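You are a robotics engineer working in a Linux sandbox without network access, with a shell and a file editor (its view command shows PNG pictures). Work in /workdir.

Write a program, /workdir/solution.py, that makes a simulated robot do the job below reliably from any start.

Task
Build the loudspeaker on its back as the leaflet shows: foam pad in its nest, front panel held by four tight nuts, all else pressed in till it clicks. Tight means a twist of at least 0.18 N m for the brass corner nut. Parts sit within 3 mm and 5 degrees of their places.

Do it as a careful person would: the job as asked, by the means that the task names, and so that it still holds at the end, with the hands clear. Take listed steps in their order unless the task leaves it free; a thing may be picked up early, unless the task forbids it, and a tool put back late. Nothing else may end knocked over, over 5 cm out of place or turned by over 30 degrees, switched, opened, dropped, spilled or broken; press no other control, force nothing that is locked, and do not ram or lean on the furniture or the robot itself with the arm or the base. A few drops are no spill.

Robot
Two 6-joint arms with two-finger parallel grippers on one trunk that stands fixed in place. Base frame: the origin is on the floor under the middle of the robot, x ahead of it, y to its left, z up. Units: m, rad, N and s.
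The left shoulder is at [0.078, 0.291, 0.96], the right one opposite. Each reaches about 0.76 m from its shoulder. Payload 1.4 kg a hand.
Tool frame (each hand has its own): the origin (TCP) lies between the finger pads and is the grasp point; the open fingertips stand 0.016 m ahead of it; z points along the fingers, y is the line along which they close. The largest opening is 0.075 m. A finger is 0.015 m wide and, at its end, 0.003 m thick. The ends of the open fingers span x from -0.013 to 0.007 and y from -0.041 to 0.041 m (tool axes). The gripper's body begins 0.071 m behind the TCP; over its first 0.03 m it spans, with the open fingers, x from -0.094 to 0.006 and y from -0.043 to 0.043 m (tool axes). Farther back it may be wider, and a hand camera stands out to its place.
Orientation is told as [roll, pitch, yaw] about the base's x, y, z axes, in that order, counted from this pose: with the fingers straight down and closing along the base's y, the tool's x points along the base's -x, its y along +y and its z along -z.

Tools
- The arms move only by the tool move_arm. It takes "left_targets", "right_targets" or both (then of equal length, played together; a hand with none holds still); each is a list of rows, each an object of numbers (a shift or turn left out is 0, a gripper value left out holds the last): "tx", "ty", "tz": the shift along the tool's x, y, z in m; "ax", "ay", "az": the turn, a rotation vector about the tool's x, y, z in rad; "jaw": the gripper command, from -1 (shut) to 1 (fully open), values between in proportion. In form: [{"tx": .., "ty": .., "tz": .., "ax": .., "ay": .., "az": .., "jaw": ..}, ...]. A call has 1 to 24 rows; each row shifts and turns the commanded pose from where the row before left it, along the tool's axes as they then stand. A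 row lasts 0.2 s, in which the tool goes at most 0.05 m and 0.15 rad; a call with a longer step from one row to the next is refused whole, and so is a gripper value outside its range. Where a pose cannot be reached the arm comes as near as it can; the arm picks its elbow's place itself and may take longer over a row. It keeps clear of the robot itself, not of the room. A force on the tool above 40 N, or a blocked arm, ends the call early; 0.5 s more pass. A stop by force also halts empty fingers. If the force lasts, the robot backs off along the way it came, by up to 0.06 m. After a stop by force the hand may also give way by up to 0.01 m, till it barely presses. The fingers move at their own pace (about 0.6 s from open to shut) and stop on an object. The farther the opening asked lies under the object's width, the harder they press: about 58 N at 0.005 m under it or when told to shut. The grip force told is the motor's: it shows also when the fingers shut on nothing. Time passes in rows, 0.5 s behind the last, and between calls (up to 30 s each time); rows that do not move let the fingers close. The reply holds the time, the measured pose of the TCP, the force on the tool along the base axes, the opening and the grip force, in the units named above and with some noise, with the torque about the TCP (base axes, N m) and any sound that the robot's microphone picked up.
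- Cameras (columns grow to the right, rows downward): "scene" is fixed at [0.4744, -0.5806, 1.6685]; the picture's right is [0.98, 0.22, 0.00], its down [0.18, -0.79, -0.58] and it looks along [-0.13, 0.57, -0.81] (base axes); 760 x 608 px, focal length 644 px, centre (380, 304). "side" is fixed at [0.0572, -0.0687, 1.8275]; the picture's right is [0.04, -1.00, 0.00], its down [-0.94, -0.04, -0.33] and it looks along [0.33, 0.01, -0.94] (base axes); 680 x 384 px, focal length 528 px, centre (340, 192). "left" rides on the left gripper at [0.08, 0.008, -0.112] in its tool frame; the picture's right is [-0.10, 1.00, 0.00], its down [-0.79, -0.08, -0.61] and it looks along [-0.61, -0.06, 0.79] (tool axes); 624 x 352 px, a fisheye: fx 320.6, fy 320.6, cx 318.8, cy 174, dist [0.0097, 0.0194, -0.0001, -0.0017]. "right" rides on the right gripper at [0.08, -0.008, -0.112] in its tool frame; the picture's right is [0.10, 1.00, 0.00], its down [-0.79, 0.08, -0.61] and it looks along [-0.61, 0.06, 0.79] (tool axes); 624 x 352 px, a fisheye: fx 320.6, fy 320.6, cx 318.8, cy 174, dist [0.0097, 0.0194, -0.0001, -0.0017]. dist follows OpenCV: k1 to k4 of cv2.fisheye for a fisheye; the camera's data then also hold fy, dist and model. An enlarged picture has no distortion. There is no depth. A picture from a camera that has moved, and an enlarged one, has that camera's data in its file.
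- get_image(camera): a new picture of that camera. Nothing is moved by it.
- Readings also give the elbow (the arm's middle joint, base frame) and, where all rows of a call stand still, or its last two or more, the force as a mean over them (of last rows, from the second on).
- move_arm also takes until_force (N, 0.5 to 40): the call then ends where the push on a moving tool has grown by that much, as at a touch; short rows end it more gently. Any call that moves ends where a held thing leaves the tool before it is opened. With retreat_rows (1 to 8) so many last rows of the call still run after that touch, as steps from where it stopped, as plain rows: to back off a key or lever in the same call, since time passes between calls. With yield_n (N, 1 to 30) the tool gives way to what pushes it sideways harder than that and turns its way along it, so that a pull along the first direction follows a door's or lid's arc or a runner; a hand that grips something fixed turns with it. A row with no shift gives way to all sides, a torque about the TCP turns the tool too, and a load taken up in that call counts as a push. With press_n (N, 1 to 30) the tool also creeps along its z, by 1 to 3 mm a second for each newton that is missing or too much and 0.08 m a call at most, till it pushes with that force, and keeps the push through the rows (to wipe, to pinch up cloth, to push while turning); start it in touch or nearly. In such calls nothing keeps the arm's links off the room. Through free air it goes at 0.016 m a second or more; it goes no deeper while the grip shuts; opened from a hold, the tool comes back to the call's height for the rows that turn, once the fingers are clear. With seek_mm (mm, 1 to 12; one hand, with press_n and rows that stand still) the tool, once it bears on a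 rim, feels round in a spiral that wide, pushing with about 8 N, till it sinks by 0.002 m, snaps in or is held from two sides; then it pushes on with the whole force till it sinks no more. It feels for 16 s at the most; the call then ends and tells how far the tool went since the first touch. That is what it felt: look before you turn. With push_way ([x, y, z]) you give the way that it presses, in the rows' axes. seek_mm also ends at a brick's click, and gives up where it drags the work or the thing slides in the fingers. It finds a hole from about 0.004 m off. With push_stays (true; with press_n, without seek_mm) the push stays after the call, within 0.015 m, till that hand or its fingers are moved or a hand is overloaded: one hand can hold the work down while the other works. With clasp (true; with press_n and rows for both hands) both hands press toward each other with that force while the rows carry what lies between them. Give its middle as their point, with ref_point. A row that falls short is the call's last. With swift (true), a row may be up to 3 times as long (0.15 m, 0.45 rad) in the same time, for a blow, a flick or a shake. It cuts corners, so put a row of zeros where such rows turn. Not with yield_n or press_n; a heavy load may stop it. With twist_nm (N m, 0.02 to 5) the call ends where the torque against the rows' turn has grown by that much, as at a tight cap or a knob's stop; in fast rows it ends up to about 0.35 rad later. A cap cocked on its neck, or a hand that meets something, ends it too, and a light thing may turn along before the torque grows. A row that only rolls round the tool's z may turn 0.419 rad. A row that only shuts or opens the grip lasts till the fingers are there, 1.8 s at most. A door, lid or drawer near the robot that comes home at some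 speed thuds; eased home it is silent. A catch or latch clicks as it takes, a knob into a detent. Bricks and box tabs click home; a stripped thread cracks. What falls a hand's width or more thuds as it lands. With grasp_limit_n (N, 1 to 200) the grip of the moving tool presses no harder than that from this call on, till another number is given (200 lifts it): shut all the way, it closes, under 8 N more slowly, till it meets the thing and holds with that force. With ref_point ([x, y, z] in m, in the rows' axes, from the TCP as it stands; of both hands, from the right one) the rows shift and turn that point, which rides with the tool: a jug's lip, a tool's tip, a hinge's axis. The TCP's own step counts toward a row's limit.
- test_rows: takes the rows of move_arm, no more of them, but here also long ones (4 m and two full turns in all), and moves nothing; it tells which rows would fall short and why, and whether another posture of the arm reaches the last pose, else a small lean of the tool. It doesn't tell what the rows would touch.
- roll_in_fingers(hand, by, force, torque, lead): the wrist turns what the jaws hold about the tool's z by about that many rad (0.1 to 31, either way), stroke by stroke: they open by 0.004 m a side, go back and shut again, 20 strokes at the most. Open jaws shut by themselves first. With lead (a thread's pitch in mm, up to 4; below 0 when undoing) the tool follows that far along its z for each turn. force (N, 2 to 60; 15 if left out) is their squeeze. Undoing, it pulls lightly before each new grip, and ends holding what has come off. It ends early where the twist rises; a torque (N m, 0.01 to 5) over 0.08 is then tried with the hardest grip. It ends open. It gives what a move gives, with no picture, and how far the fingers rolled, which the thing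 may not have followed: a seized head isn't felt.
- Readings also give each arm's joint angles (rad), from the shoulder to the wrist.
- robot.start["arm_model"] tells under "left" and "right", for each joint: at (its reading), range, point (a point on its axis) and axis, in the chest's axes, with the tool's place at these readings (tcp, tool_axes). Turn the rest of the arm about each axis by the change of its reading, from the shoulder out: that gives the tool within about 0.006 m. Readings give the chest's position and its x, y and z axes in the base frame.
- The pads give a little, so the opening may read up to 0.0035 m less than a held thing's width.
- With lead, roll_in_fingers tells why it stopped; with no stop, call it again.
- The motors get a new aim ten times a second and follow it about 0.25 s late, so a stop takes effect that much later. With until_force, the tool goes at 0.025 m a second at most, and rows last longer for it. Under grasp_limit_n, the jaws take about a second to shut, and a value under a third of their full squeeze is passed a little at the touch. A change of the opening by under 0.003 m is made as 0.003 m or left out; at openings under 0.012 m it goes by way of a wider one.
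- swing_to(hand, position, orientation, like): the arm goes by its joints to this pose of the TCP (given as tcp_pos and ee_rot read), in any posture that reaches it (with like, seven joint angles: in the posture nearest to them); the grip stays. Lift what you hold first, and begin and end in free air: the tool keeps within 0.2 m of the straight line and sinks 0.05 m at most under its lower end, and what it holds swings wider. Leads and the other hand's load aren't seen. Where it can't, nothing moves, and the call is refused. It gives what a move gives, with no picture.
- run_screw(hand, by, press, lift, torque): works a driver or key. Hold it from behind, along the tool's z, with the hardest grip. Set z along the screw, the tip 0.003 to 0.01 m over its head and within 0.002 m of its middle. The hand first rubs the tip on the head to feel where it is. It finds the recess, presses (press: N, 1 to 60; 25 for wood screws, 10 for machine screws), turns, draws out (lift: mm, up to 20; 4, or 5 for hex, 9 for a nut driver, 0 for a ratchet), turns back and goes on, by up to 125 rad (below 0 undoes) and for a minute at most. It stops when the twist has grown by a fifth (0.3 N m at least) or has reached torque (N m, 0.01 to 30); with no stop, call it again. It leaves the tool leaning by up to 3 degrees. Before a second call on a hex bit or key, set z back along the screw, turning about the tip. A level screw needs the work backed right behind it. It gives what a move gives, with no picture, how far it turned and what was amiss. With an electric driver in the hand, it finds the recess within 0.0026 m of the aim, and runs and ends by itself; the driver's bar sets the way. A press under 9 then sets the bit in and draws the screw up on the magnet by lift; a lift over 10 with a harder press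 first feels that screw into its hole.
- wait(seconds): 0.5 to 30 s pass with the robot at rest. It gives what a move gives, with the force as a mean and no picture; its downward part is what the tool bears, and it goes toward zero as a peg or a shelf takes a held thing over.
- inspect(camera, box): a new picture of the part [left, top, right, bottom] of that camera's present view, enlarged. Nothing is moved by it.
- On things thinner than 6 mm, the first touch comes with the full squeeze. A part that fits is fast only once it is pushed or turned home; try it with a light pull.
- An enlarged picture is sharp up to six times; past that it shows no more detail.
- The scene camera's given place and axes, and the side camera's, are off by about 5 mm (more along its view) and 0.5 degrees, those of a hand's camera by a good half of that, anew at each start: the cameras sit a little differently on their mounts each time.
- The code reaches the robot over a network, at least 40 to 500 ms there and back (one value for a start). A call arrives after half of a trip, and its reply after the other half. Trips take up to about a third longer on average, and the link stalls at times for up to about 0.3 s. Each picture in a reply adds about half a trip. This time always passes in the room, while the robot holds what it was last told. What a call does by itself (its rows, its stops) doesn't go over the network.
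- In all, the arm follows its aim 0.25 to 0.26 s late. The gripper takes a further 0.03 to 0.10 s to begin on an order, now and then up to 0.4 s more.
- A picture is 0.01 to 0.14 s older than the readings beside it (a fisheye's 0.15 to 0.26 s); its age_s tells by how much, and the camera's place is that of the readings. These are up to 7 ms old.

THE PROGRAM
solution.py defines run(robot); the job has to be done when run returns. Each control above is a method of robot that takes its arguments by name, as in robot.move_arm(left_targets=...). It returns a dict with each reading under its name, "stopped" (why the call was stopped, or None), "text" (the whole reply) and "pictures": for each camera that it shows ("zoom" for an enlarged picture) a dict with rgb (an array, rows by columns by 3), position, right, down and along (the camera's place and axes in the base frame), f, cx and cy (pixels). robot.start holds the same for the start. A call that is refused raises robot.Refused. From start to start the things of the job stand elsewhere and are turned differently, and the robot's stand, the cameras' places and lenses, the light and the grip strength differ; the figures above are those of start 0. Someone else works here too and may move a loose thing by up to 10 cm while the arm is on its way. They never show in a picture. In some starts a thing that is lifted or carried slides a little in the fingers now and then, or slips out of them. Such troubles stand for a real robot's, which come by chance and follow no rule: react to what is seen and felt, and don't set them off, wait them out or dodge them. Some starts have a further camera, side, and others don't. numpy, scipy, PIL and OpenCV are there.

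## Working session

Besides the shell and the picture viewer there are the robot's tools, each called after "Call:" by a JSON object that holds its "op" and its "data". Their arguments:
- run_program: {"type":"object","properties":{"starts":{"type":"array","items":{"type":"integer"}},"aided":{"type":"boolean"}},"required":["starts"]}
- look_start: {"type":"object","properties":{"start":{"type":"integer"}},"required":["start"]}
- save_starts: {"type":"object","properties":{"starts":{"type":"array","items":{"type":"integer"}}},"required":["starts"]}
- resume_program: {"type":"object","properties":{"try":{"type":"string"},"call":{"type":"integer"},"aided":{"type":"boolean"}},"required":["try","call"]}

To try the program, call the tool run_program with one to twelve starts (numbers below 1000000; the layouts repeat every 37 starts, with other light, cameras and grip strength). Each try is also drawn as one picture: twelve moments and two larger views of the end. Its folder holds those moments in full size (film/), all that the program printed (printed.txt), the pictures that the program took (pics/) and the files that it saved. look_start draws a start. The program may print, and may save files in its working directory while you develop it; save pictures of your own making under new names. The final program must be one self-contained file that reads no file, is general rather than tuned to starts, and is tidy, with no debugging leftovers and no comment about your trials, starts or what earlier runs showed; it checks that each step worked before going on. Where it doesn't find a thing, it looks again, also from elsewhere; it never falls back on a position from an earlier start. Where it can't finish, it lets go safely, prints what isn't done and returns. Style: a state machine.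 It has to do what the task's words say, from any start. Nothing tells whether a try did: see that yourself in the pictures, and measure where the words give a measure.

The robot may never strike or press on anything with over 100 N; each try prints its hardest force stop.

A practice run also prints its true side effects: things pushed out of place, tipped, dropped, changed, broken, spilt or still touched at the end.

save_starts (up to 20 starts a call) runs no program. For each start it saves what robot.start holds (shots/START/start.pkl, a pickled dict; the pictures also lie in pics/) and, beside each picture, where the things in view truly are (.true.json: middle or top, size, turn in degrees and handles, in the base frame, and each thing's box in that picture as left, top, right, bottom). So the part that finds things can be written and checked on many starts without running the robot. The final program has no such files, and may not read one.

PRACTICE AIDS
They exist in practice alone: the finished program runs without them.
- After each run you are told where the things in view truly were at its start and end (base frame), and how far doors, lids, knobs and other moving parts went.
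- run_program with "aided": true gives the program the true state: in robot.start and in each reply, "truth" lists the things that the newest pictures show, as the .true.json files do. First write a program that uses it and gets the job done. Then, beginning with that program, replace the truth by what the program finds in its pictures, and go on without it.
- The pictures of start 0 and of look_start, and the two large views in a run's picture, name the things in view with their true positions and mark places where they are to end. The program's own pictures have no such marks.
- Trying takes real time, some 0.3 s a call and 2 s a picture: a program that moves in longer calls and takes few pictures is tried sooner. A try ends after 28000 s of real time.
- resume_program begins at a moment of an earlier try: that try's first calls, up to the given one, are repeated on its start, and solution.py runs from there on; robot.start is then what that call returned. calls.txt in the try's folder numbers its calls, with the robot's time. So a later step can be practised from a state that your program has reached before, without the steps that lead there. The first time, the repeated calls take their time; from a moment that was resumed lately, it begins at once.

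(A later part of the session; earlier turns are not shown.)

```bash
cd /workdir && cat src/70_builder.py
```

```text
# ---------------------------------------------------------------- the state machine

State = Enum("State", "SURVEY CHOOSE SLIDE SEARCH LOOK PLAN PICK SET_DOWN INSERT CHECK PRESS STANCE SCREW TIGHTEN "
                      "RECOVER FINISH DONE")
MAX_TROUBLES, MAX_STATES = 14, 200
PRESS_FORCES = (4, 9, 15, 21, 27, 32)
RUNNING_GRIP, SEATING_TWIST, TIGHT_TWIST = 14, 0.15, 0.42
BRINK, MAX_SWERVE = 0.125, 16 * DEG
FREE_THREAD, PITCH, NUT_STIFFNESS = 0.006, 0.001, 2.5


class Step:
    """A step of the leaflet, and how it has gone so far."""

    def __init__(self, name, seat):
        self.name, self.seat = name, shift(np.array(seat) * MM)
        self.troubles = self.states = self.slides = self.searches = self.presses = self.deliveries = 0
        self.strokes = self.false_stops = 0
        self.last_seen, self.stroke, self.at_seat, self.unconfirmed = None, None, False, False


class Builder:
    """Each state is a method that does one thing, checks it and returns the next state."""

    def __init__(self, robot):
        self.bench, self.steps = Bench(robot), [Step(*step) for step in LEAFLET]
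        self.thing = self.move = self.trouble = None
        self.final = self.aside = self.surveyed = False
        self.state, self.rescues = None, 0

    @property
    def scene(self):
        return self.bench.scene

    @property
    def step(self):
        return self.steps[0]

    @property
    def seat(self):
        return self.scene.cabinet.T @ self.step.seat

    @property
    def height(self):
        """How far the part is above its seat."""
        return (self.thing.T - self.seat)[2, 3]

    @property
    def off_axis(self):
        return np.linalg.norm((self.thing.middle - self.seat[:3, 3])[:2])

    @property
    def clicked(self):
        return self.thing.kind.clicks and self.step.at_seat and self.bench.link.latched

    def run(self, state=State.SURVEY):
        while state is not State.DONE:
            try:
                state = self.enter(state)
            except Exception as trouble:
                self.trouble, state = trouble, State.RECOVER
                self.step.troubles += 1

    def enter(self, state):
        if self.steps:
            self.step.states += 1
            if self.step.states > MAX_STATES or self.step.troubles > MAX_TROUBLES:
                state = State.FINISH
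        if state is not State.RECOVER:
            self.state = state
        return getattr(self, state.name.lower())()

    def survey(self):
        """Finds the board, learns where the hands truly are, and finds the parts."""
        self.bench.find_board()
        views = self.bench.calibrate()
        self.bench.find_trunk(views)
        self.bench.take_stock(views + self.bench.tiles(), [step.name for step in self.steps])
        self.surveyed = True
        return State.CHOOSE

    def choose(self):
        """Takes up the leaflet's next step with the handiest part for it; first stands up a tube that could roll off."""
        if not self.steps:
            return State.FINISH
        for thing in self.scene.loose("tube"):
            if self.rescues < 3 and thing.T[2, 2] < 0.9 and (thing.middle - self.scene.board[:3, 3])[0] < -BRINK:
                self.rescues += 1
                return self.put_aside(thing)
        if self.step.slides < 3 and self.slide_wanted().any():
            blockers = in_the_way(self.scene, self.slide_wanted())
            if not blockers:
                return State.SLIDE
            if self.step.name in ("nut", "woofer"):
                self.step.slides += 1
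                return self.put_aside(blockers[0])
        things = self.scene.loose(self.step.name)
        if not things:
            return State.SEARCH
        self.thing = min(things, key=lambda thing: thing.failures + np.linalg.norm(thing.middle - self.seat[:3, 3]))
        self.aside = False
        return State.LOOK

    def put_aside(self, thing):
        self.thing, self.aside = thing, True
        return State.LOOK

    def slide_wanted(self):
        """The cabinet is drawn near for the fine work, and goes back while a finger still fits into the woofer's hole.

        It gives way to a part that cannot be taken from before it.
        """
        scene, along, least = self.scene, self.scene.cabinet.T[:3, 0], 0.03
        goal = scene.board[:3, 3] if self.step.name == "woofer" else berth(scene, self.bench.arms)
        if any(thing.failures and scene.hemmed_in(thing) for thing in scene.loose(self.step.name)):
            goal, least = moved(scene.board, 0.03 * X), 0.012
        length = along @ (goal - scene.cabinet.T[:3, 3])
        return along * length * (abs(length) > least and self.step.name != "ring")

    def slide(self):
        """Sets the fingers astride the cabinet's near end and drags it along."""
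        bench, scene, move, planned = self.bench, self.scene, self.slide_wanted(), self.scene.cabinet.T
        self.step.slides += 1
        arm, stand, slack = plan_slide(scene, bench.arms, move)
        bench.travel(arm, shift(0, 0, PICK_LIFT) @ stand.T, stand.opening)
        T = bench.sight_cabinet(arm, stand.T[:3, 3]) @ inv(planned) @ stand.T
        arm.arrive(T)
        start, way, end, force = scene.cabinet.T, unit(move), slack + np.linalg.norm(move), 2.0
        for length in np.r_[np.arange(slack, end, 0.008), end, end]:
            force = arm.haul(shift(length * way) @ T, way, force)
            gone = way * max((arm.T - T)[:3, 3] @ way - slack, 0)
            scene.move_assembly(shift(gone) @ start)
        arm.relax()
        arm.glide(shift(gone) @ T, pace=0.3)
        arm.rise(PICK_LIFT)
        bench.sight_cabinet(arm, arm.T[:3, 3])
        return State.CHOOSE

    def search(self):
        """Looks what has gone where: round the place of the last trouble, and next time all over the table."""
        bench, step = self.bench, self.step
        step.searches += 1
        if step.last_seen is not None and step.searches % 3:
            views = bench.views_round(step.last_seen)
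        else:
            views = [view for arm in bench.arms for view in bench.outlooks(arm)]
            step.troubles += 2
            if step.searches > 4:
                bench.mirages.clear()
        step.last_seen = None
        bench.take_stock(views + bench.tiles(), [step.name for step in self.steps])
        return State.CHOOSE

    def look(self):
        """Finds how the part lies; of the capacitor also which end is the silver one."""
        bench, thing = self.bench, self.thing
        bench.review_cabinet()
        if thing.misses > 2 or not (bench.examine(thing) or bench.examine(thing, unit(Z + np.cross(Z, bench.arm.T[:3, 0])))):
            self.scene.things.remove(thing)
            bench.mirages.append((thing.kind, thing.middle))
            self.step.last_seen = thing.middle
            return State.SEARCH
        if thing.kind.name == "capacitor":
            near = thing.T[:3, 2] * np.sign(thing.T[:3, 2] @ (bench.arm.chain.base - thing.middle))
            for end in (near, -near):
                if abs(thing.up) < 0.7:
                    with suppress(NoWay):
                        bench.sight_resting(bench.face(thing, unit(end + 0.5 * Z)), thing)
        on_stud = thing.kind.name == self.step.name == "nut" and self.off_axis < 0.004 and self.height < FREE_THREAD + 0.003
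        return State.STANCE if on_stud and self.scene.panel.seated else State.PLAN

    def plan(self):
        """Plans the part's next move. If there is none, another part is tried, or a neighbour is put aside."""
        thing = self.thing
        self.step.deliveries, self.step.presses, self.step.at_seat = 0, 0, False
        if thing.up < 0:
            thing.flip()
        sunk = (self.scene.dropped(thing.kind, thing.T) - thing.T)[2, 3]
        thing.T = shift(0, 0, sunk * (0 < sunk < 0.004)) @ thing.T
        try:
            self.move, self.final = plan_move(self.scene, self.bench.arms, thing, None if self.aside else self.seat)
        except NoWay as trouble:
            thing.failures += 1
            self.trouble, self.step.troubles = trouble, self.step.troubles + 1
            near = [other for other in self.scene.things if not other.seated and other.failures < thing.failures
                    and other is not self.scene.panel and np.linalg.norm(other.middle - thing.middle) < other.kind.reach + 0.07]
            if self.aside or not near or any(other.failures < thing.failures for other in self.scene.loose(self.step.name)):
                return State.CHOOSE
            return self.put_aside(min(near, key=lambda other: np.linalg.norm(other.middle - thing.middle)))
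        return State.PICK

    def pick(self):
        """Looks once more from just above the part, grips it and lifts it."""
        bench, thing, move, planned = self.bench, self.thing, self.move, self.thing.T
        arm, kind = move.arm, thing.kind
        bench.travel(arm, shift(0, 0, PICK_LIFT) @ move.pick.T, move.pick.opening)
        self.step.unconfirmed = not bench.sight_resting(arm, thing) and not self.step.unconfirmed
        T = bench.goal = thing.T @ inv(planned) @ move.pick.T
        change = gap(move.pick.T, T)
        if self.step.unconfirmed:
            thing.misses += 1
            return State.LOOK
        if np.linalg.norm(change[:3]) > 0.005 or np.linalg.norm(change[3:]) > 10 * DEG or thing.up < 0:
            return State.PLAN
        arm.glide(shift(0, 0, 0.012) @ T)
        arm.arrive(T)
        arm.trim(np.zeros(3), T[:3, 3], 0.0012, tries=3)
        arm.set_opening(0, grasp_limit_n=kind.grip)
        if not move.width - (0.022 if kind.soft else 0.005) < arm.opening < move.width + 0.007:
            thing.misses += 1
            raise Lost(f"the fingers missed the {kind.name}")
        thing.T = pinched(thing, move.G, arm.T)
        if not kind.soft:
            bench.sight_resting(arm, thing, tilt=0.02)
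        arm.held, arm.H, arm.calibration.load = thing, inv(arm.T) @ thing.T, kind.weight
        arm.rise(PICK_LIFT)
        self.check_hold()
        return State.INSERT if self.final else State.SET_DOWN

    def check_hold(self):
        if self.move.arm.opening < 0.5 * self.move.width:
            raise Trouble(f"the {self.thing.kind.name} has slipped out of the fingers")

    def hand_for(self, T):
        """The hand's pose, near to the planned one, that puts the held part at T or, if it hangs askew, nearly so."""
        kind, H, planned = self.thing.kind, self.move.arm.H, self.move.place.T
        if kind.turns:
            return min(T @ kind.spins() @ inv(H), key=lambda hand: np.linalg.norm(gap(hand, planned)[3:]))
        swerve = rotvec(swing((planned @ H)[:3, 2], T[:3, 2]))
        R = turn(unit(swerve) * min(np.linalg.norm(swerve), MAX_SWERVE)) @ planned[:3, :3]
        return pose(R, moved(T, kind.middle) - R @ moved(H, kind.middle))

    def let_go(self):
        arm = self.move.arm
        arm.calibration.load = 0.0
        arm.relax()
        self.thing.T, arm.held = arm.T @ arm.H, None
        arm.set_opening(self.move.place.opening, grasp_limit_n=200)
        arm.rise(0.03)

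    def set_down(self):
        """Puts the part down, to take it anew or to have it out of the way."""
        arm, kind, place = self.move.arm, self.thing.kind, self.move.place.T @ inv(self.move.G)
        self.bench.travel(arm, shift(0, 0, 0.02) @ self.hand_for(place))
        self.check_hold()
        self.bench.sight_held(arm)
        arm.glide(shift(0, 0, 0.005) @ self.hand_for(place))
        arm.glide(shift(0, 0, -0.002) @ self.hand_for(place), pace=0.15, free=False)
        for _ in range(2):
            height = (moved(arm.T @ arm.H, kind.middle) - moved(place, kind.middle))[2]
            if height > 0.0015:
                arm.lower(arm.H[:3, 3], height + 0.001)
        if height > 0.004:
            arm.barred.append(self.bench.goal)
        self.let_go()
        self.thing.T = shift(0, 0, (moved(place, kind.middle) - self.thing.middle)[2]) @ self.thing.T
        self.thing.relays += 1
        self.thing.failures += self.thing.relays > 4
        return State.CHOOSE if self.aside else State.LOOK

    def insert(self):
        """Lines the held part up with its seat by sight, works it in and presses it home."""
        bench, step, kind, arm = self.bench, self.step, self.thing.kind, self.move.arm
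        step.deliveries += 1
        bench.travel(arm, self.hand_for(shift(0, 0, kind.entry + kind.hover) @ self.seat))
        self.check_hold()
        seat = self.sight_seat(arm)
        if kind.name == "nut":
            step.seat = bench.sight_stud(arm, step.seat)
        arm.glide(self.hand_for(shift(0, 0, kind.entry + 0.004) @ seat), pace=0.3)
        seat, step.at_seat, bench.link.latched = self.sight_seat(arm), True, False
        if tilt_of(self.hand_for(seat) @ arm.H) > 2 * DEG:
            raise Askew(f"the {kind.name} has turned in the fingers")
        (self.peck_in if kind.reach < 0.02 else self.rub_in)(arm, seat)
        if kind.name != "nut":
            self.send_home(arm, seat)
        self.let_go()
        return State.STANCE if kind.name == "nut" else State.CHECK

    def rub_in(self, arm, seat):
        """Sets a large part down on the rim of its seat, and rubs it in."""
        kind, tip = self.thing.kind, arm.H[:3, 3]
        arm.trim(tip, seat[:3, 3] + kind.entry * Z, 0.0005, self.hand_for(seat)[:3, :3] if kind.turns else None, (0.002, 0.006))
        arm.lower(tip, moved(arm.T, tip)[2] - seat[2, 3] - max(kind.entry - 0.0045, -0.0005))
        self.work_in(seat, max(kind.entry - 0.0035, 0.0035 if kind.short else 0.002), 24)

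    def peck_in(self, arm, seat):
        """Sets a small part down on its seat, sees how far off it is, and sets it down anew till it drops in."""
        kind, tip, entry = self.thing.kind, arm.H[:3, 3], self.thing.kind.entry
        q, move, sight = arm.q, seat[:3, 3] + entry * Z - moved(arm.T, tip), unit(seat[:3, 3] - moved(arm.T, arm.eye))
        doubts = np.array([unit(np.cross(Z, sight)), unit(sight * [1, 1, 0]) / max(-sight[2], 0.4)])
        doubts *= 0.0003 if kind.name == "nut" else 0.0009
        unseen, heights = 0, [0.0]
        for count in range(7 if kind.name == "tube" else 14):
            q = q + arm.fine_step(tip, move, None)[0]
            arm.touch_down(q, tip)
            off, seen = self.bench.sight_landing(arm, self.step.seat[:3, 3] + entry * Z)
            if np.linalg.norm((moved(arm.T, tip) - seat[:3, 3])[:2]) > 0.008:
                break
            looks_sunk = kind.name != "nut" or off[:2] @ sight[:2] * sight[2] > 0.0015 * (1 - sight[2] ** 2)
            if off[2] < min(max(heights[-3:]) - 0.0022, -0.0028 if looks_sunk else -0.005):
                return
            heights.append(off[2])
            unseen = 0 if seen else unseen + 1
            if unseen > 1 and kind.name == "nut":
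                raise Askew("the nut has turned in the fingers")
            wish = np.sqrt(max(count - 2, 0) / 2) * np.array([np.cos(2.4 * count), np.sin(2.4 * count)]) @ doubts
            move = (wish - off) * [1, 1, 0]
            move = unit(move) * (min(0.7 * np.linalg.norm(move), 0.002) if count else min(np.linalg.norm(move), 0.004))
        raise Trouble(f"the {kind.name} does not go in")

    def send_home(self, arm, seat):
        kind = self.thing.kind
        arm.glide(self.hand_for(shift(0, 0, kind.short) @ seat), pace=0.15, free=False)
        self.work_in(seat, kind.short + 0.0025, 12)
        if not kind.short:
            self.bear_on(arm, arm.H[:3, 3], PRESS_FORCES if kind.clicks else (3,))

    def sight_seat(self, arm):
        if arm.held:
            self.bench.sight_held(arm)
        return self.bench.sight_cabinet(arm, self.seat[:3, 3]) @ self.step.seat

    def work_in(self, seat, height, rubs):
        """Rubs the held part to and fro over its seat, in a widening spiral, till it has sunk to that height."""
        arm, kind, tip, drag = self.move.arm, self.thing.kind, self.move.arm.H[:3, 3], 0.2
        for count in range(rubs):
            here = moved(arm.T, tip)
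            if here[2] - seat[2, 3] < height or self.clicked:
                return
            move = (seat[:3, 3] - here + turn(Z * 2.4 * count) @ X * 0.0005 * np.sqrt(count)) * [1, 1, 0]
            if np.linalg.norm(move) > 0.009:
                break
            move += 0.001 * unit(move)
            angle = gap(arm.T, self.hand_for(seat))[5] + 0.0004 / kind.reach * (count % 3 - 1) if kind.turns else None
            force = 2 + kind.weight / 3 + count % 4 // 3 * 2
            arm.rub(tip, move, angle, force, drag * force)
            drag = np.clip(drag + 50 * (here + move - moved(arm.T, tip)) @ unit(move), 0, 0.8)
        raise Trouble(f"the {kind.name} does not go in")

    def bear_on(self, arm, point, forces):
        """Pushes down harder and harder, till the part clicks or the hand slides off."""
        start = moved(arm.T, point)
        for force in forces:
            if self.clicked or np.linalg.norm(moved(arm.T, point) - start) > 0.007 + self.thing.kind.short + 0.0007 * force:
                break
            arm.push(point, force)
        arm.relax()

    def check(self):
        """A click tells that the part is home; without one, it is looked at."""
        bench, thing, kind = self.bench, self.thing, self.thing.kind
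        if self.clicked:
            return self.done()
        arm, on_studs = bench.face(thing), thing is self.scene.panel
        seat = self.seat if on_studs else self.sight_seat(arm)
        if not bench.sight_resting(arm, thing, lift=0.003, tilt=0.03, perhaps=seat):
            return State.LOOK
        aside, above = np.linalg.norm((thing.middle - moved(seat, kind.middle))[:2]), thing.T[2, 3] - seat[2, 3]
        turned = min(np.linalg.norm(gap(T, thing.T)[3:]) for T in seat @ kind.spins()) if kind.turns else tilt_of(thing.T)
        aside -= 0.003 * on_studs
        if not kind.clicks and aside < 0.0025 and above < 0.0025 and turned < 3.5 * DEG and tilt_of(thing.T) < 0.003 / kind.reach:
            return self.done()
        pressable = aside < 0.004 and above < kind.entry + 0.002 and turned < 15 * DEG and thing.up >= 0
        return State.PRESS if pressable and self.step.presses < 3 else State.PLAN

    def press(self):
        """Presses the part home with the fingertips."""
        thing, kind, before = self.thing, self.thing.kind, self.thing.T
        self.step.presses += 1
        arm, T = plan_press(self.scene, self.bench.arms, thing)
        self.bench.travel(arm, shift(0, 0, 0.015) @ T, kind.press.opening)
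        if not self.bench.sight_resting(arm, thing) and self.step.presses > 2:
            return State.LOOK
        T = shift((thing.T - before)[:3, 3]) @ T
        arm.arrive(shift(0, 0, 0.004) @ T)
        arm.trim(FINGERTIP, moved(T, FINGERTIP), 0.0008, above=(0.002, 0.004), tries=3)
        arm.glide(shift(0, 0, min(self.seat[2, 3] - thing.T[2, 3], 0)) @ T, pace=0.15, free=False)
        self.bear_on(arm, FINGERTIP, PRESS_FORCES if kind.clicks else (3, 6))
        arm.rise(0.03)
        return State.CHECK

    def done(self):
        self.thing.T, self.thing.seated = self.seat, True
        self.steps.pop(0)
        return State.CHOOSE

    def put_nut(self, height):
        self.thing.T = shift(0, 0, height) @ self.seat

    def sight_nut(self, arm):
        """Where the nut's seat is as this arm sees it, and how high the nut stands above it if it can be made out."""
        nut, height, view = self.thing, self.height, arm.look("normal", at=self.thing.middle)
        seat = self.bench.sight_cabinet(arm, self.seat[:3, 3], view) @ self.step.seat
        self.put_nut(height)
        found = refine([view], nut.kind, shift(0, 0, height) @ seat, self.scene.parts(nut), 0.0005, 0.003)
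        return seat[:3, 3], (found.T - seat)[2, 3] if found.score > SEEN else None

    def stance(self):
        """Plans the strokes on a nut, and tries one over it to see how the hand's place errs with its heading."""
        nut, step, sightings = self.thing, self.step, []
        self.put_nut(max(self.height, 0))
        stroke = plan_stroke(self.scene, self.bench.arms, nut, self.seat)
        for heading in (stroke.last, stroke.middle, stroke.first):
            self.bench.travel(stroke.arm, on_nut(stroke, nut.T[:3, 3] + 0.01 * Z, heading), NUT_OPENING)
            sightings.append(self.sight_nut(stroke.arm))
        seats, heights = np.array([seat for seat, _ in sightings]), [height for _, height in sightings if height is not None]
        if heights:
            self.put_nut(np.median(heights))
        elif not step.strokes:
            raise Lost("the nut is not on its stud")
        step.stroke = stroke._replace(seat=self.seat[:3, 3], drift=seats - seats[-1])
        return State.SCREW if self.height < FREE_THREAD + 0.003 or step.strokes > 3 else State.PLAN

    def to_nut(self, heading):
        """Has the open fingers stand round the nut at a heading."""
        stroke = self.step.stroke
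        T = on_nut(stroke, self.seat[:3, 3] + max(self.height, 0) * Z, heading)
        miss = gap(stroke.arm.T, T)
        if np.linalg.norm(miss[:3]) > 0.009 or np.linalg.norm(miss[3:]) > 0.2:
            self.bench.travel(stroke.arm, shift(0, 0, 0.008) @ T, NUT_OPENING)
            stroke.arm.arrive(T)

    def grip_nut(self, base, heading, grip):
        nut, arm = self.thing, self.step.stroke.arm
        arm.trim(np.zeros(3), on_nut(self.step.stroke, base, heading)[:3, 3], 0.0012, tries=3)
        arm.set_opening(0.013, grasp_limit_n=grip)
        nut.misses = 0 if 0.017 < arm.opening < 0.026 else nut.misses + 1
        if nut.misses:
            raise (Trouble if nut.misses == 1 else Lost)("the fingers missed the nut")

    def off_nut(self, arm):
        arm.relax()
        arm.set_opening(NUT_OPENING)
        arm.rise(0.022)

    def screw(self):
        """Runs the nut down by one stroke with a light grip, and feels whether it bears on the panel."""
        step, stroke, arm, height = self.step, self.step.stroke, self.step.stroke.arm, self.height
        self.to_nut(stroke.first)
        base = self.sight_seat(arm)[:3, 3] + max(height, 0) * Z
        self.put_nut(height)
        if np.linalg.norm(self.seat[:3, 3] - stroke.seat) > 0.005:
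            return State.STANCE
        self.grip_nut(base, stroke.first, RUNNING_GRIP)
        twist = SEATING_TWIST + 0.04 * step.false_stops
        try:
            arm.play(arm.sweep(nut_arc(stroke, base, stroke.first, stroke.last), push=2 if height > 0.004 else 0.5),
                     pace=2.5, swift=True, twist_nm=twist)
            bears = arm.torque[2] > twist or height < -0.0007
        except OutOfReach:
            raise
        except Stopped:
            bears = True
        heading = heading_of(arm.T, stroke.middle)
        self.put_nut(height - (stroke.first - heading) / (2 * np.pi) * PITCH)
        step.strokes += 1
        if bears:
            self.off_nut(arm)
            return State.TIGHTEN
        back = arm.sweep(nut_arc(stroke, base, heading, stroke.first, hop=0.004))
        arm.play([arm.q + arm.lead(STILL)] + back, rest=2, pace=2.5, opening=NUT_OPENING, swift=True)
        return State.SCREW

    def tighten(self):
        """Turns the nut on in small steps with the full grip, till it stands the twist."""
        stroke, arm = self.step.stroke, self.step.stroke.arm
        heading, twist = min(stroke.first, stroke.middle + 50 * DEG), 0.0
        self.step.false_stops += 1
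        self.to_nut(heading)
        seat, height = self.sight_nut(arm)
        self.put_nut(max(self.height if height is None else height, 0))
        if height is not None and height > 0.0035:
            return State.SCREW
        base = seat - drift_at(stroke, heading)
        self.grip_nut(base, heading, 200)
        grip = inv(on_nut(stroke, base, heading)) @ arm.T
        while twist < TIGHT_TWIST and heading > stroke.last:
            step = np.clip((TIGHT_TWIST + 0.05 - twist) / NUT_STIFFNESS, 2 * DEG, 10 * DEG)
            arm.play(arm.sweep(on_nut(stroke, base, heading - step * np.array([0, 1])) @ grip)[1:], rest=2, pace=0.6)
            heading, twist = heading - step, arm.torque[2]
        holds = twist >= TIGHT_TWIST and arm.opening > 0.017
        self.off_nut(arm)
        return self.done() if holds else State.TIGHTEN if twist > SEATING_TWIST else State.SCREW

    def recover(self):
        """Backs the hand off after a trouble, and finds the state to go on from."""
        bench, arm, trouble, step = self.bench, self.bench.arm, self.trouble, self.step
        print(f"{step.name}: {trouble}")
        arm.read(bench.link("wait", seconds=1))
        if isinstance(trouble, OutOfReach):
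            arm.barred.append(bench.goal)
        if arm.held:
            arm.set_opening(0)
        if arm.held and (self.clicked or arm.opening < 0.5 * self.move.width):
            arm.held.T = self.scene.dropped(arm.held.kind, arm.T @ arm.H)
            arm.held, arm.calibration.load = None, 0.0
        arm.relax()
        if not arm.held:
            arm.set_opening(arm.opening + 0.012, grasp_limit_n=200)
        arm.rise(0.03)
        if not self.surveyed:
            step.troubles += 3
            return State.SURVEY
        if arm.held:
            if not self.final or step.deliveries > 2 or isinstance(trouble, (OutOfReach, Askew)):
                self.move, self.final = self.move._replace(place=self.move.pick), False
            return State.INSERT if self.final else State.SET_DOWN
        if self.thing not in self.scene.things or self.thing.seated:
            return State.CHOOSE
        if step.at_seat and self.off_axis < 0.005 and not isinstance(trouble, Lost):
            return State.STANCE if step.name == "nut" else State.CHECK
        if self.state in (State.LOOK, State.PICK, State.SET_DOWN) and isinstance(trouble, (Stopped, Lost)):
            step.last_seen = self.thing.middle
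            return State.SEARCH
        return State.LOOK

    def finish(self):
        """Lets go of what is still held, takes the hands clear and tells what is not done."""
        for arm in self.bench.arms:
            with suppress(Exception):
                if arm.held:
                    self.move = self.move._replace(place=self.move.pick)
                    self.set_down()
            with suppress(Exception):
                self.bench.park(arm)
        if self.steps:
            print(f"Not done: {', '.join(step.name for step in self.steps)} ({self.trouble})")
        else:
            print("The loudspeaker is built.")
        return State.DONE
```

```bash
cd /workdir && grep -n "woofer" runs/048_start126/log.txt | head -30 | cut -c1-150
```

```text
25:   search woofer 26 0.62[80.3 -160.6 32.3]
917:LOOK woofer c1222 t2293 u227 r3796
918:   see woofer r -90/-10/0 0.88 moved [-0.5 3.4 0.9] 0.5deg tilt 0 err [0.7 -2.6 -0.7] y-90 t0 #278
919:PLAN woofer c1226 t2299 u228 r3801
920:   plan woofer right 1.9 final 120/0/-0 151/0/0 G [-1.0 0.0 64.0] open [44.0 44.0]
921:PICK woofer c1226 t2299 u228 r3801
922:   see woofer r 120/0/-1 0.85 moved [1.6 -2.4 -0.3] 0.1deg tilt 0 err [-1.0 -0.1 -0.3] y-90 t0 #279
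925:   see woofer r 120/-1/0 0.86 moved [0.2 -0.4 -0.0] 0.2deg tilt 0 err [-1.2 0.3 -0.3] y-90 t0 #280
926:INSERT woofer c1238 t2319 u228 r3818
929:RECOVER woofer c1239 t2321 u228 r3820
930:woofer: stopped in row 5 (right hand): the held thing left the tool; the commanded pose is now the measured one
933:LOOK woofer c1245 t2328 u228 r3825
934:   see woofer r -89/-10/0 0.07 moved [0.0 0.0 0.0] 0.0deg tilt 2 err [51.0 51.4 5.8] y-75 t62 #281
935:   see woofer r -0/17/-0 0.10 moved [0.0 0.0 0.0] 0.0deg tilt 2 err [51.0 51.4 5.8] y-75 t62 #282
936:SEARCH woofer c1252 t2343 u230 r3838
937:   search woofer 8 0.33[135.2 -109.5 38.5] 0.25[65.8 130.1 41.5] 0.25[222.9 177.8 28.2] 0.23[-7.6 132.9 37.6]
939:LOOK woofer c1264 t2359 u236 r3860
940:   see woofer r 135/-10/-0 0.73 moved [1.7 -1.3 -0.1] 0.3deg tilt 62 err [-1.6 0.2 0.1] y-75 t62 #283
941:PLAN woofer c1267 t2373 u237 r3868
942:   plan failed no way to take the woofer to its place
943:LOOK woofer c1267 t2373 u241 r3872
944:   see woofer r 135/-10/0 0.73 moved [-0.0 -0.1 -1.3] 0.0deg tilt 62 err [-1.5 0.4 0.0] y-75 t62 #284
945:PLAN woofer c1269 t2379 u241 r3877
946:   plan failed no way to take the woofer to its place
947:LOOK woofer c1269 t2379 u245 r3881
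948:   see woofer r 135/-10/-0 0.73 moved [-0.3 -0.2 -2.1] 0.1deg tilt 62 err [-1.2 0.5 0.9] y-75 t62 #285
949:PLAN woofer c1271 t2385 u246 r3886
950:   plan failed no way to take the woofer to its place
951:LOOK woofer c1271 t2385 u250 r3890
952:   see woofer r 135/-10/0 0.73 moved [0.0 0.1 -2.1] 0.0deg tilt 62 err [-1.2 0.4 0.8] y-75 t62 #286
```

```bash
cd /workdir && cat src/60_plan.py src/30_models.py
```

```text
# ---------------------------------------------------------------- planning

SPARE_OPENINGS, ASKEW = (0.022, 0.011), np.array([0, 7, -7, 14, -14]) * DEG
REGRASP_COST, PICK_LIFT = 4.0, 0.042
Stand = namedtuple("Stand", "T opening")
Move = namedtuple("Move", "cost arm G width pick place")
Stroke = namedtuple("Stroke", "arm seat lean bank first middle last drift", defaults=(0, 0, 0, np.zeros((3, 3))))


def awkwardness(arm, relief, poses, opening, lift, floor=0.0015):
    """What it costs to have the hand at each pose: infinite where it cannot be, or cannot come straight down."""
    cost = np.full(len(poses), np.inf)
    allowed = poses[:, 2, 2] < -0.45
    for T in arm.barred:
        allowed &= ((np.linalg.norm((poses - T)[:, :3, 3], axis=1) > 0.05)
                    | (np.linalg.norm((poses - T)[:, :3, :3], axis=(1, 2)) > 0.5))
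    index = np.flatnonzero(allowed)
    if len(index):
        room = np.minimum(*(arm.calibration.rough_joints(shift(0, 0, up) @ poses[index])[1] for up in (0, lift)))
        index, room = index[room > 0.04], room[room > 0.04]
    if len(index):
        clear, above = relief.clearance(poses[index], hand_points(opening))
        lean = np.arccos(np.minimum(-poses[index, 2, 2], 1))
        blind = relief.clearance(poses[index], np.linspace(arm.eye, FINGERTIP, 20)[6:-3])[0] < 0.002
        cost[index] = np.where((clear > 0.0018) & (above > floor),
                               (0.005 / np.maximum(clear, 1e-4)) ** 2 + 0.1 / room + (lean / 0.6) ** 2 + 5 * blind, np.inf)
    return cost


def stands(arm, relief, kind, grasps, T, lift, askew=(0,)):
    """For each grasp of a part at T: the least cost, with the hand's pose and opening at that cost.

    The hand may stand askew to the part by one of these angles; the pads then turn the part as they shut.
    """
    pads = T @ kind.spins()[None] @ grasps.G[:, None] @ shift(PAD)
    poses = np.hstack([pose(turn(Z * angle) @ pads[..., :3, :3], pads[..., :3, 3]) for angle in askew]) @ shift(-PAD)
    cost, opening = np.full(poses.shape[:2], np.inf), np.zeros(poses.shape[:2])
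    skew = np.hypot(poses[..., 2, 1], np.repeat(askew, pads.shape[1]))
    for width in np.unique(grasps.width):
        for extra, spare in enumerate(SPARE_OPENINGS):
            rows = (grasps.width == width)[:, None] & (skew < 0.4) & (cost > 1.5)
            wide = min(width + spare, MAX_OPENING)
            now = awkwardness(arm, relief, poses[rows], wide, lift) + 0.6 * extra + (skew[rows] / 0.3) ** 2
            opening[rows] = np.where(now < cost[rows], wide, opening[rows])
            cost[rows] = np.minimum(now, cost[rows])
    best = np.arange(len(cost)), cost.argmin(1)
    return cost[best], poses[best], opening[best]


def route(arm, relief, goal, points):
    """Three legs of joint aims that lead to the goal: up, across and down, as low as is safe."""
    ends = arm.q, goal
    heights = [arm.calibration.true(q, STILL)[2, 3] for q in ends]
    for level in np.arange(min(heights), 1.14, 0.015):
        rises = [max(level - z, 0) for z in heights]
        tops = [arm.lifted(q, rise) for q, rise in zip(ends, rises)]
        line = np.linspace(*tops, 3 + int(np.abs(tops[1] - tops[0]).max() / 0.04))
        poses = np.array([arm.calibration.true(q, STILL) for q in line]) @ arm.grip_frame
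        clear, above = relief.clearance(poses, points)
        far = np.linalg.norm(poses[-1, :3, 3] - poses[0, :3, 3]) + 0.1 * np.abs(tops[1] - tops[0]).max()
        if clear.min() > np.clip(0.25 * far, 0.004, 0.018) and above.min() > np.clip(0.6 * far, 0.004, 0.07):
            up, down = ([arm.lifted(q, rise * part) for part in (0, 0.25, 0.5, 0.75, 1)] if rise else []
                        for q, rise in zip(ends, rises))
            return up[1:], [tops[1]], down[-2::-1]
    raise Trouble("no free way for the hand")


def viewpoint(scene, arms, point, far=1.0, facing=None):
    """An arm and a pose from which its camera shows a point well; with `facing`, from about that side."""
    R = leaning(*(grid(range(0, 360, 15), range(-10, 46, 9))[:, :2].T * DEG))
    poses = np.vstack([pose(R, point - R @ np.array(place) * far * MM)
                       for place in ((0, 0, 55), (15, 0, 80), (30, 0, 115), (30, 0, 160))])
    relief, blockers, options = scene.relief(), [scene.cabinet.part, scene.panel.part, scene.trunk], []
    for arm in arms:
        eyes = poses[:, :3, :3] @ arm.eye + poses[:, :3, 3]
        towards = unit(eyes - point)
        cost = (awkwardness(arm, relief, poses, MAX_OPENING, 0, 0.048) + 25 * np.linalg.norm(eyes - point, axis=1)
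                + np.linalg.norm(arm.chain.base - point) + (-4 * towards[:, 2] if facing is None else -9 * towards @ facing))
        index = np.flatnonzero(np.isfinite(cost))
        index = index[relief.clearance(poses[index], hand_points(MAX_OPENING))[0] > 0.012]
        for i in index[np.argsort(cost[index])][:150]:
            hidden = 1 - clear_of(eyes[i], point + 0.018 * around(6), [], blockers).mean()
            options.append((cost[i] + 12 * hidden, arm, poses[i]))
    if not options:
        raise NoWay("no place to look from")
    return min(options, key=lambda option: option[0])[1:]


def free_spots(scene, relief, arms, kind):
    """Level places with room to set a part down, a few handy ones for each arm and for both."""
    spots = moved(scene.board, grid(range(-130, 131, 10), range(-440, 451, 10)) * MM)
    spots[:, 2] = scene.ground(spots, scene.cabinet.kind)
    rings = np.vstack([r * around(12) for r in np.arange(0, 0.075, 0.008)])
    points = spots[:, None] + rings
    level = (np.abs(relief.height(points, 1) - spots[:, 2:]) < 0.002) & (points[..., 0] > scene.board[0, 3] - 0.155)
    free = np.where(level, 0.08, np.linalg.norm(rings, axis=1)).min(1)
    roomy = free > np.abs(kind.corners[:, :2]).max(0).min() + 0.008
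    spots, free = spots[roomy], free[roomy]
    reach = np.array([np.linalg.norm((spots - arm.chain.base)[:, :2], axis=1) for arm in arms])
    chosen = []
    for worth in [free - 0.4 * np.abs(r - 0.33) for r in reach for _ in range(2)] + [0.5 * free - reach.max(0)] * 3:
        for other in chosen:
            worth = np.where(np.linalg.norm(spots - other, axis=1) < 0.04, -np.inf, worth)
        if len(worth) and np.isfinite(worth.max()):
            chosen.append(spots[worth.argmax()])
    return chosen + [moved(scene.panel.T, np.array([40, 0, FACE - RIM]) * MM)] * (kind.name in ("crossover", "foam"))


def restings(scene, relief, kind, spots, tilts):
    """The poses in which a part has room on the spots, upright or with one of the tilts."""
    yaws = spin(np.arange(8) * 45 * DEG)
    poses = list(yaws[:8 // kind.turns] if kind.turns else yaws[:1])
    for tilt in tilts:
        T = pose(turn(tilt)) @ shift(-kind.middle)
        poses += list(yaws @ shift(-Z * moved(T, kind.corners)[:, 2].min()) @ T)
    placed = [(shift(spot) @ T, moved(T, kind.skin) + spot, spot[2]) for spot in spots for T in poses]
    return [T for T, skin, z in placed if relief.height(skin, 3).max() < z + 0.002 < scene.ground(skin, kind).min() + 0.004]


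def plan_move(scene, arms, thing, seat):
    """The first move of the cheapest way to bring a part to its seat, and whether that move ends there.

    The part is set down in between if need be. Without a seat it is only put out of the way; after a fall, set upright.
    The more often no way has been found, the less room the hand asks for where it takes the part.
    """
    kind, relief, crowded = thing.kind, scene.relief(thing), scene.relief()
    grasps, tilts = kind.grasps, [Y * kind.lying] * bool(kind.lying)
    if kind.tumbles and tilt_of(thing.T) > 50 * DEG:
        nearly_upright = 20 * DEG * np.unique(np.sign(kind.tumbles), axis=0)
        grasps, tilts, seat, crowded = kind.righting, [*kind.tumbles, *nearly_upright], None, scene.relief(thing)

    def table(T, up=PICK_LIFT, relief=relief, askew=(0,)):
        return [stands(arm, relief, kind, grasps, T, up, askew) for arm in arms]

    def best(a, b):
        options = []
        for arm, here, there in zip(arms, a, b):
            cost = here[0] + there[0] + grasps.cost
            g = cost.argmin()
            options.append(Move(cost[g], arm, grasps.G[g], grasps.width[g],
                                Stand(here[1][g], here[2][g]), Stand(there[1][g], there[2][g])))
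        return min(options, key=lambda move: move.cost)

    crowded.leeway = np.clip(0.001 * (thing.failures - 1), 0, 0.003)
    start = table(thing.T, relief=crowded, askew=ASKEW if thing.failures and kind.lying else (0,))
    total, first, final = np.inf, None, True
    if seat is not None:
        goal = table(shift(0, 0, kind.short) @ seat, kind.entry - kind.short + kind.hover)
        first = best(start, goal)
        total = first.cost
    if total > 3 * REGRASP_COST:
        places = restings(scene, relief, kind, free_spots(scene, crowded if seat is None else relief, arms, kind), tilts)
        places = [T for T in places if np.abs(moved(T, kind.axes) - moved(thing.T, kind.axes)).max() > 0.012]
        upright = [T for T in places if T[2, 2] > 0.9]
        stops = [table(T) for T in upright]
        onward = [REGRASP_COST + (8 * tilt_of(T) if seat is None else best(stop, goal).cost) for T, stop in zip(upright, stops)]
        for attempt in range(4):
            for stop, rest in zip(stops, onward):
                move = best(start, stop)
                if move.cost + rest < total:
                    total, first, final = move.cost + rest, move, False
            if total < (5 + 2 * attempt) * REGRASP_COST or attempt == 3:
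                break
            between = stops + [table(T) for T in places if attempt == 1 and T[2, 2] < 0.9]
            onward = [min([best(stop, later).cost + rest + REGRASP_COST if later is not stop else rest
                           for later, rest in zip(stops, onward)], default=np.inf) for stop in between]
            stops = between
    if not np.isfinite(total):
        raise NoWay(f"no way to take the {kind.name} to its place")
    return first, final


def pinched(thing, G, hand):
    """The pose that a part takes when the pads shut on it at the grasp G: square between them, and in their middle."""
    T, across = thing.T, hand[:3, 1]
    if thing.kind.turns:
        own = min((T @ thing.kind.spins() @ G), key=lambda grasp: np.linalg.norm(gap(grasp, hand)[3:]))
    else:
        own = T @ spin(np.arctan2(*(T[:3, :3].T @ across)[1::-1]) - np.pi / 2) @ G
    angle = wrap(heading_of(hand, 0) - heading_of(own, 0))
    return shift(own[:3, 3] + across * (across @ (hand - own)[:3, 3])) @ spin(angle) @ shift(-own[:3, 3]) @ T


def plan_press(scene, arms, thing):
    """An arm and the pose in which its fingertips stand on a part to press it home."""
    kind = thing.kind
    heading, lean = grid(range(0, 360, 10), range(0, 51, 5))[:, :2].T * DEG
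    R, points = leaning(heading, lean), moved(thing.T, kind.press.point) + kind.press.ahead * leaning(heading, np.pi / 2)[..., 2]
    poses, relief = pose(R, points - R @ FINGERTIP), scene.relief(thing)
    costs = [awkwardness(arm, relief, poses, kind.press.opening, 0.02) for arm in arms]
    arm, cost = min(zip(arms, costs), key=lambda option: option[1].min())
    if not np.isfinite(cost.min()):
        raise Trouble(f"no way to press the {kind.name}")
    return arm, poses[cost.argmin()]


def berth(scene, arms):
    """The place for the cabinet from which its far studs are in easy reach."""
    studs = moved(scene.board, np.c_[STUDS, np.zeros(4)] * MM)
    reach = np.min([np.linalg.norm((studs - arm.chain.base)[:, :2], axis=1) for arm in arms], 0).max()
    return moved(scene.board, -X * np.clip(reach - 0.515, 0, 0.08))


def in_the_way(scene, move):
    """The loose parts that the cabinet would run into on a move along its length."""
    swept = inv(shift(move / 2) @ scene.cabinet.T)
    half = np.array([0.112 + np.linalg.norm(move) / 2, 0.069])
    skins = {thing: moved(swept @ thing.T, thing.kind.skin) for thing in scene.things if not thing.seated}
    return [thing for thing, skin in skins.items() if skin[:, 2].min() < 0.005 and (np.abs(skin[:, :2]) < half).all(1).any()]


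def plan_slide(scene, arms, move):
    """An arm, its stand astride the cabinet's near end, and the gap that the fingers leave there on each side."""
    x, z, width = (-94.5, FACE - 10, 31) if scene.panel.seated else (-104.7, RIM - 12, 10.4)
    grasps, cabinet, options = pinches([(x, 0, z)], (90, -90), range(-30, 31, 5), width), scene.cabinet, []
    for arm in arms:
        cost, poses, openings = stands(arm, scene.relief(), cabinet.kind, grasps, cabinet.T, PICK_LIFT)
        cost += awkwardness(arm, scene.relief(*scene.assembly), shift(move) @ poses, openings.max(), PICK_LIFT) + grasps.cost
        options.append((cost.min(), arm, Stand(poses[cost.argmin()], openings[cost.argmin()])))
    cost, arm, stand = min(options, key=lambda option: option[0])
    if not np.isfinite(cost):
        raise NoWay("no way to slide the cabinet")
    return arm, stand, (stand.opening - width * MM) / 2


NUT_OPENING = 0.05


def drift_at(stroke, heading):
    """How much farther off the hand sees the nut at a heading than at the stroke's first."""
    return np.stack([np.interp(heading, (stroke.last, stroke.middle, stroke.first), axis) for axis in stroke.drift.T], -1)


def on_nut(stroke, base, heading):
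    """The hand's pose at a nut whose underside has its middle at `base`."""
    R = leaning(heading, stroke.lean, stroke.bank)
    pad = np.array([np.interp(stroke.lean, (0, 0.7), (0, 1.5)), 0, 11]) * MM
    tips = FINGERTIP - pad + np.outer((1, -1), Y) * 0.014
    return pose(R, base + drift_at(stroke, heading) + Z * (0.003 - (R[..., 2, :] @ tips.T).min()) - R @ pad)


def nut_arc(stroke, base, first, last, hop=0.0):
    """Poses of the hand round a nut, one for each row, rising by `hop` in between."""
    parts = np.linspace(0, 1, 2 + int(abs(last - first) / np.interp(stroke.lean, (0, 0.6), (14 * DEG, 10 * DEG))))
    return shift(np.outer(hop * np.sin(np.pi * parts), Z)) @ on_nut(stroke, base, first + (last - first) * parts)


def plan_stroke(scene, arms, nut, seat):
    """The arm, the slant of the hand and the range of headings that turn a nut farthest at one go."""
    relief, options = scene.relief(nut), []
    for arm in arms:
        towards = seat[:3, 3] - arm.chain.base
        headings = np.arctan2(towards[1], towards[0]) + np.arange(150, -151, -5) * DEG
        for lean, bank, _ in grid(range(0, 46, 5), (0, -10, 10)):
            stroke = Stroke(arm, seat[:3, 3], lean * DEG, bank * DEG)
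            poses = on_nut(stroke, seat[:3, 3], headings)
            fine = np.isfinite(awkwardness(arm, relief, poses, NUT_OPENING, 0.015, 0))
            fine &= arm.calibration.rough_joints(poses)[1] > 0.1
            bounds = np.flatnonzero(np.diff(np.r_[0, fine, 0])).reshape(-1, 2)
            for first, end in bounds:
                span = min(headings[first] - headings[end - 1], 210 * DEG)
                middle = (headings[first] + headings[end - 1]) / 2
                options.append((span * (1 - lean / 130 - abs(bank) / 30),
                                stroke._replace(first=middle + span / 2, middle=middle, last=middle - span / 2)))
    worth, stroke = max(options, key=lambda option: option[0], default=(0, None))
    if worth < 10 * DEG:
        raise Trouble("no way to turn the nut")
    return stroke


# ---------------------------------------------------------------- the things of the job (mm)

CORNERS = [(1, 1), (1, -1), (-1, -1), (-1, 1)]
BOARD_THICKNESS, FLOOR, RIM, FACE, STUD_TOP = 10.5, 10.0, 84.0, 93.0, 104.4
STUDS = [(97 * i, 57 * j) for i, j in CORNERS]
HOLES = [(-36, 0, 43), (70, 0, 16.5), (37, 44, 12.4), (37, -44, 12.4)]
BOARD_HALF, PANEL_REST = (150, 380), (0, 178, 14)


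def board_shape():
    """The work board with its pegs and the rails under the panel; the origin is on its top."""
    s = Shape().rect((-146.7, -377), (146.7, 377), 0)
    for y in (-215, -270):
        s.cylinder(-28, y, 7, 0, 16)
    for x, half in ((-82, 62), (16, 62), (102, 32)):
        s.box((x - 5, PANEL_REST[1] - half, 0), (x + 5, PANEL_REST[1] + half, PANEL_REST[2]))
    return s.box((-82, PANEL_REST[1] - 4, 0), (102, PANEL_REST[1] + 4, 10))


def leaflet_shape():
    """What the hands keep off behind the board, where the leaflet leans back."""
    s = Shape().box((270, -900, 0), (600, 900, 95))
    for x in range(153, 260, 15):
        s.box((x, -900, 0), (600, 160, np.clip(1.9 * (x - 140), 95, 275)))
    return s.box((270, -900, 0), (600, 160, 275))


def trunk_shape():
    s = Shape().box((-90, -430, 800), (165, 430, 860), "tb")
    for y in (-300, 300):
        s.cylinder(60, y, 58, 860, 1050)
    return s


def cabinet_shape():
    s = Shape()
    s.rect((-109.8, -70), (109.8, 70), RIM).rect((-109.8, -70), (109.8, 70), 0).rect((-99.6, -59.6), (99.6, 59.6), RIM)
    s.box((-110, -70, 0), (110, 70, FLOOR)).circle(52, 16, FLOOR, 14.1).circle(52, -19, FLOOR, 7.6)
    for i in (1, -1):
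        s.box((-109.8, 59.6 * i, 0), (109.8, 70 * i, RIM)).box((99.6 * i, -70, 0), (109.8 * i, 70, RIM))
    for i, j in CORNERS:
        s.line((109.8 * i, 70 * j, 0), (109.8 * i, 70 * j, RIM)).box((90 * i, 50 * j, 0), (100 * i, 60 * j, RIM))
        s.cylinder(97 * i, 57 * j, 2.8, RIM, STUD_TOP, "s")
        for grown in (0, 4):
            x, y, z = 52 + (22.8 + grown) * i, (35.7 + grown) * j, FLOOR + 6
            s.line((x, y, z), (x, 24.7 * j, z)).line((x, y, z), (52 + 11.8 * i, y, z))
    return s


def stud_shape():
    """The end of a stud that stands out of the panel."""
    return Shape().cylinder(0, 0, 2.8, 0, STUD_TOP - FACE - 0.9, "s").circle(0, 0, STUD_TOP - FACE, 1.9)


def panel_shape():
    holes = HOLES + [(x, y, 3.5) for x, y in STUDS]
    s = Shape().box((-110, -70, 0), (110, 70, FACE - RIM), "t", holes)
    for x, y, r in holes:
        s.circle(x, y, FACE - RIM, r)
        if r > 10:
            s.circle(x, y, 0, r)
    return s


def crossover_shape():
    s = Shape().box((-22, -35, 0), (22, 35, 3.7), "tsb").box((-20, -31.6, 3.7), (-14.1, -2.1, 8.5), "t")
    s.cylinder(0, 16, 14.1, 26, 28, "tb").cylinder(0, 16, 13.5, 5.7, 26, "s").cylinder(0, 16, 14.1, 3.7, 5.7)
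    return s.cylinder(0, -19, 11, 3.7, 10, "tTs", 8.5)


def capacitor_shape():
    return Shape().cylinder(0, 0, 8, 1, 31, "s").cylinder(0, 0, 7, 0, 32, "tb").circle(0, 0, 32.25, 6.05)


def foam_shape():
    return Shape().box((-40.2, -25, 2), (40.2, 25, 24.2), "tsb").box((-37, -22, 0), (37, 22, 26))


def nut_shape():
    return Shape().cylinder(0, 0, 11.2, 0, 11, "tsbT", 3.3)


def tube_shape():
    s = Shape().cylinder(0, 0, 10.9, 0, 1.5, "bB", 9.4).cylinder(0, 0, 12.05, 1.5, 30, "s", 9.5)
    return s.cylinder(0, 0, 15, 30, 39, "tsbT", 9.5)


def tweeter_shape():
    s = Shape().cylinder(0, 0, 15, 0, 16, "sb").cylinder(0, 0, 22, 16, 24.2, "tsb")
    return s.circle(0, 0, 25.4, 11).cylinder(0, 0, 7, 24.2, 31)


def woofer_shape():
    s = Shape().cylinder(0, 0, 25.7, 0, 14, "sb").cylinder(0, 0, 28, 14, 30).cylinder(0, 0, 40, 34, 41)
    s.cylinder(0, 0, 50, 41.3, 44.3, "tbT", 41).circle(0, 0, 42, 34.4)
    return s.cylinder(0, 0, 11, 41.3, 55, "s").cylinder(0, 0, 7, 55, 64)


def ring_shape():
    return Shape().cylinder(0, 0, 51, 0, 9, "tbTB", 42)


# A finger's cut at several depths: tool z, x of its slanting edge, thickness.
FINGER = np.array([(16, -7.5, 3), (2, -17, 5), (-11, -28, 7), (-25, -43, 12.5), (-38, -57, 18), (-48, -76, 24),
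                   (-55, -97, 28), (-72, -97, 30)])


def finger_shape():
    """The outline of the open fingers as their own camera sees it, in tool axes."""
    outline = np.array([(-39.3, 39.4, -22.3), (-23, 37.8, -7), (-12.8, 37.5, 5.2), (-6.2, 37.5, 13.4), (6.5, 37.5, 16),
                        (6.5, 40.5, 16), (7, 42.6, 2.1), (7.5, 44.5, -11.1), (7.5, 50.2, -25.4), (7.5, 55.9, -38.6)])
    s = Shape()
    for points in (outline, outline * [1, -1, 1]):
            s.line(a, b)
    return s


def hand_hulls(opening, spare):
    """Convex pieces that hold the fingers and the gripper's body, in tool axes, grown by `spare` mm."""
    pieces = [[(x, side * (opening * 500 + y), z + spare * (z > 15)) for z, back, thick in pair
               for x in (back - spare, 7.5 + spare) for y in (-spare, thick + spare)]
              for side in (1, -1) for pair in zip(FINGER, FINGER[1:])]
    pieces.append([(x, y, z) for x in (-97, 10) for y in (-48, 48) for z in (-68 + spare, -100)])
    return [np.array(piece) * MM for piece in pieces]


def strip(corners, half):
    """Points no farther apart than a cabinet wall is thick, on a strip along corners (x, z) that reaches to y = +-half."""
    line = np.vstack([np.linspace(a, b, 1 + int(np.hypot(*np.subtract(a, b)) / 11), endpoint=False)
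                      for a, b in zip(corners, corners[1:])] + [corners[-1]])
    return [(x, y, z) for x, z in line for y in np.linspace(-half, half, 2 + half // 7)]


def hand_points(opening):
    """Points all over the hand and its camera, closest together at the fingertips, in tool axes."""
    points = []
    for z in (16, 12, 7, 1, -6, -14, -23, -34, -46, -55):
        back, thick = (np.interp(-z, -FINGER[:, 0], FINGER[:, k]) for k in (1, 2))
        xs = np.linspace(back, 7, 3 + int(-back / 15))
        ys = (0, thick) if thick < 12 else (0, thick / 2, thick)
        points += [(x, side * (opening * 500 + y), z) for x in xs for y in ys for side in (1, -1)]
    points += strip([(-96, -103), (-96, -69), (10, -69), (10, -103)], 45) + strip([(15, -118), (56, -118)], 14)
    points += strip([(66, -117), (91, -100), (110, -126), (86, -145)], 24)
    points += [p + (-44, 0, z) for p in 42 * around(8) for z in (-135, -175, -215)]
    return np.array(points) * MM
```

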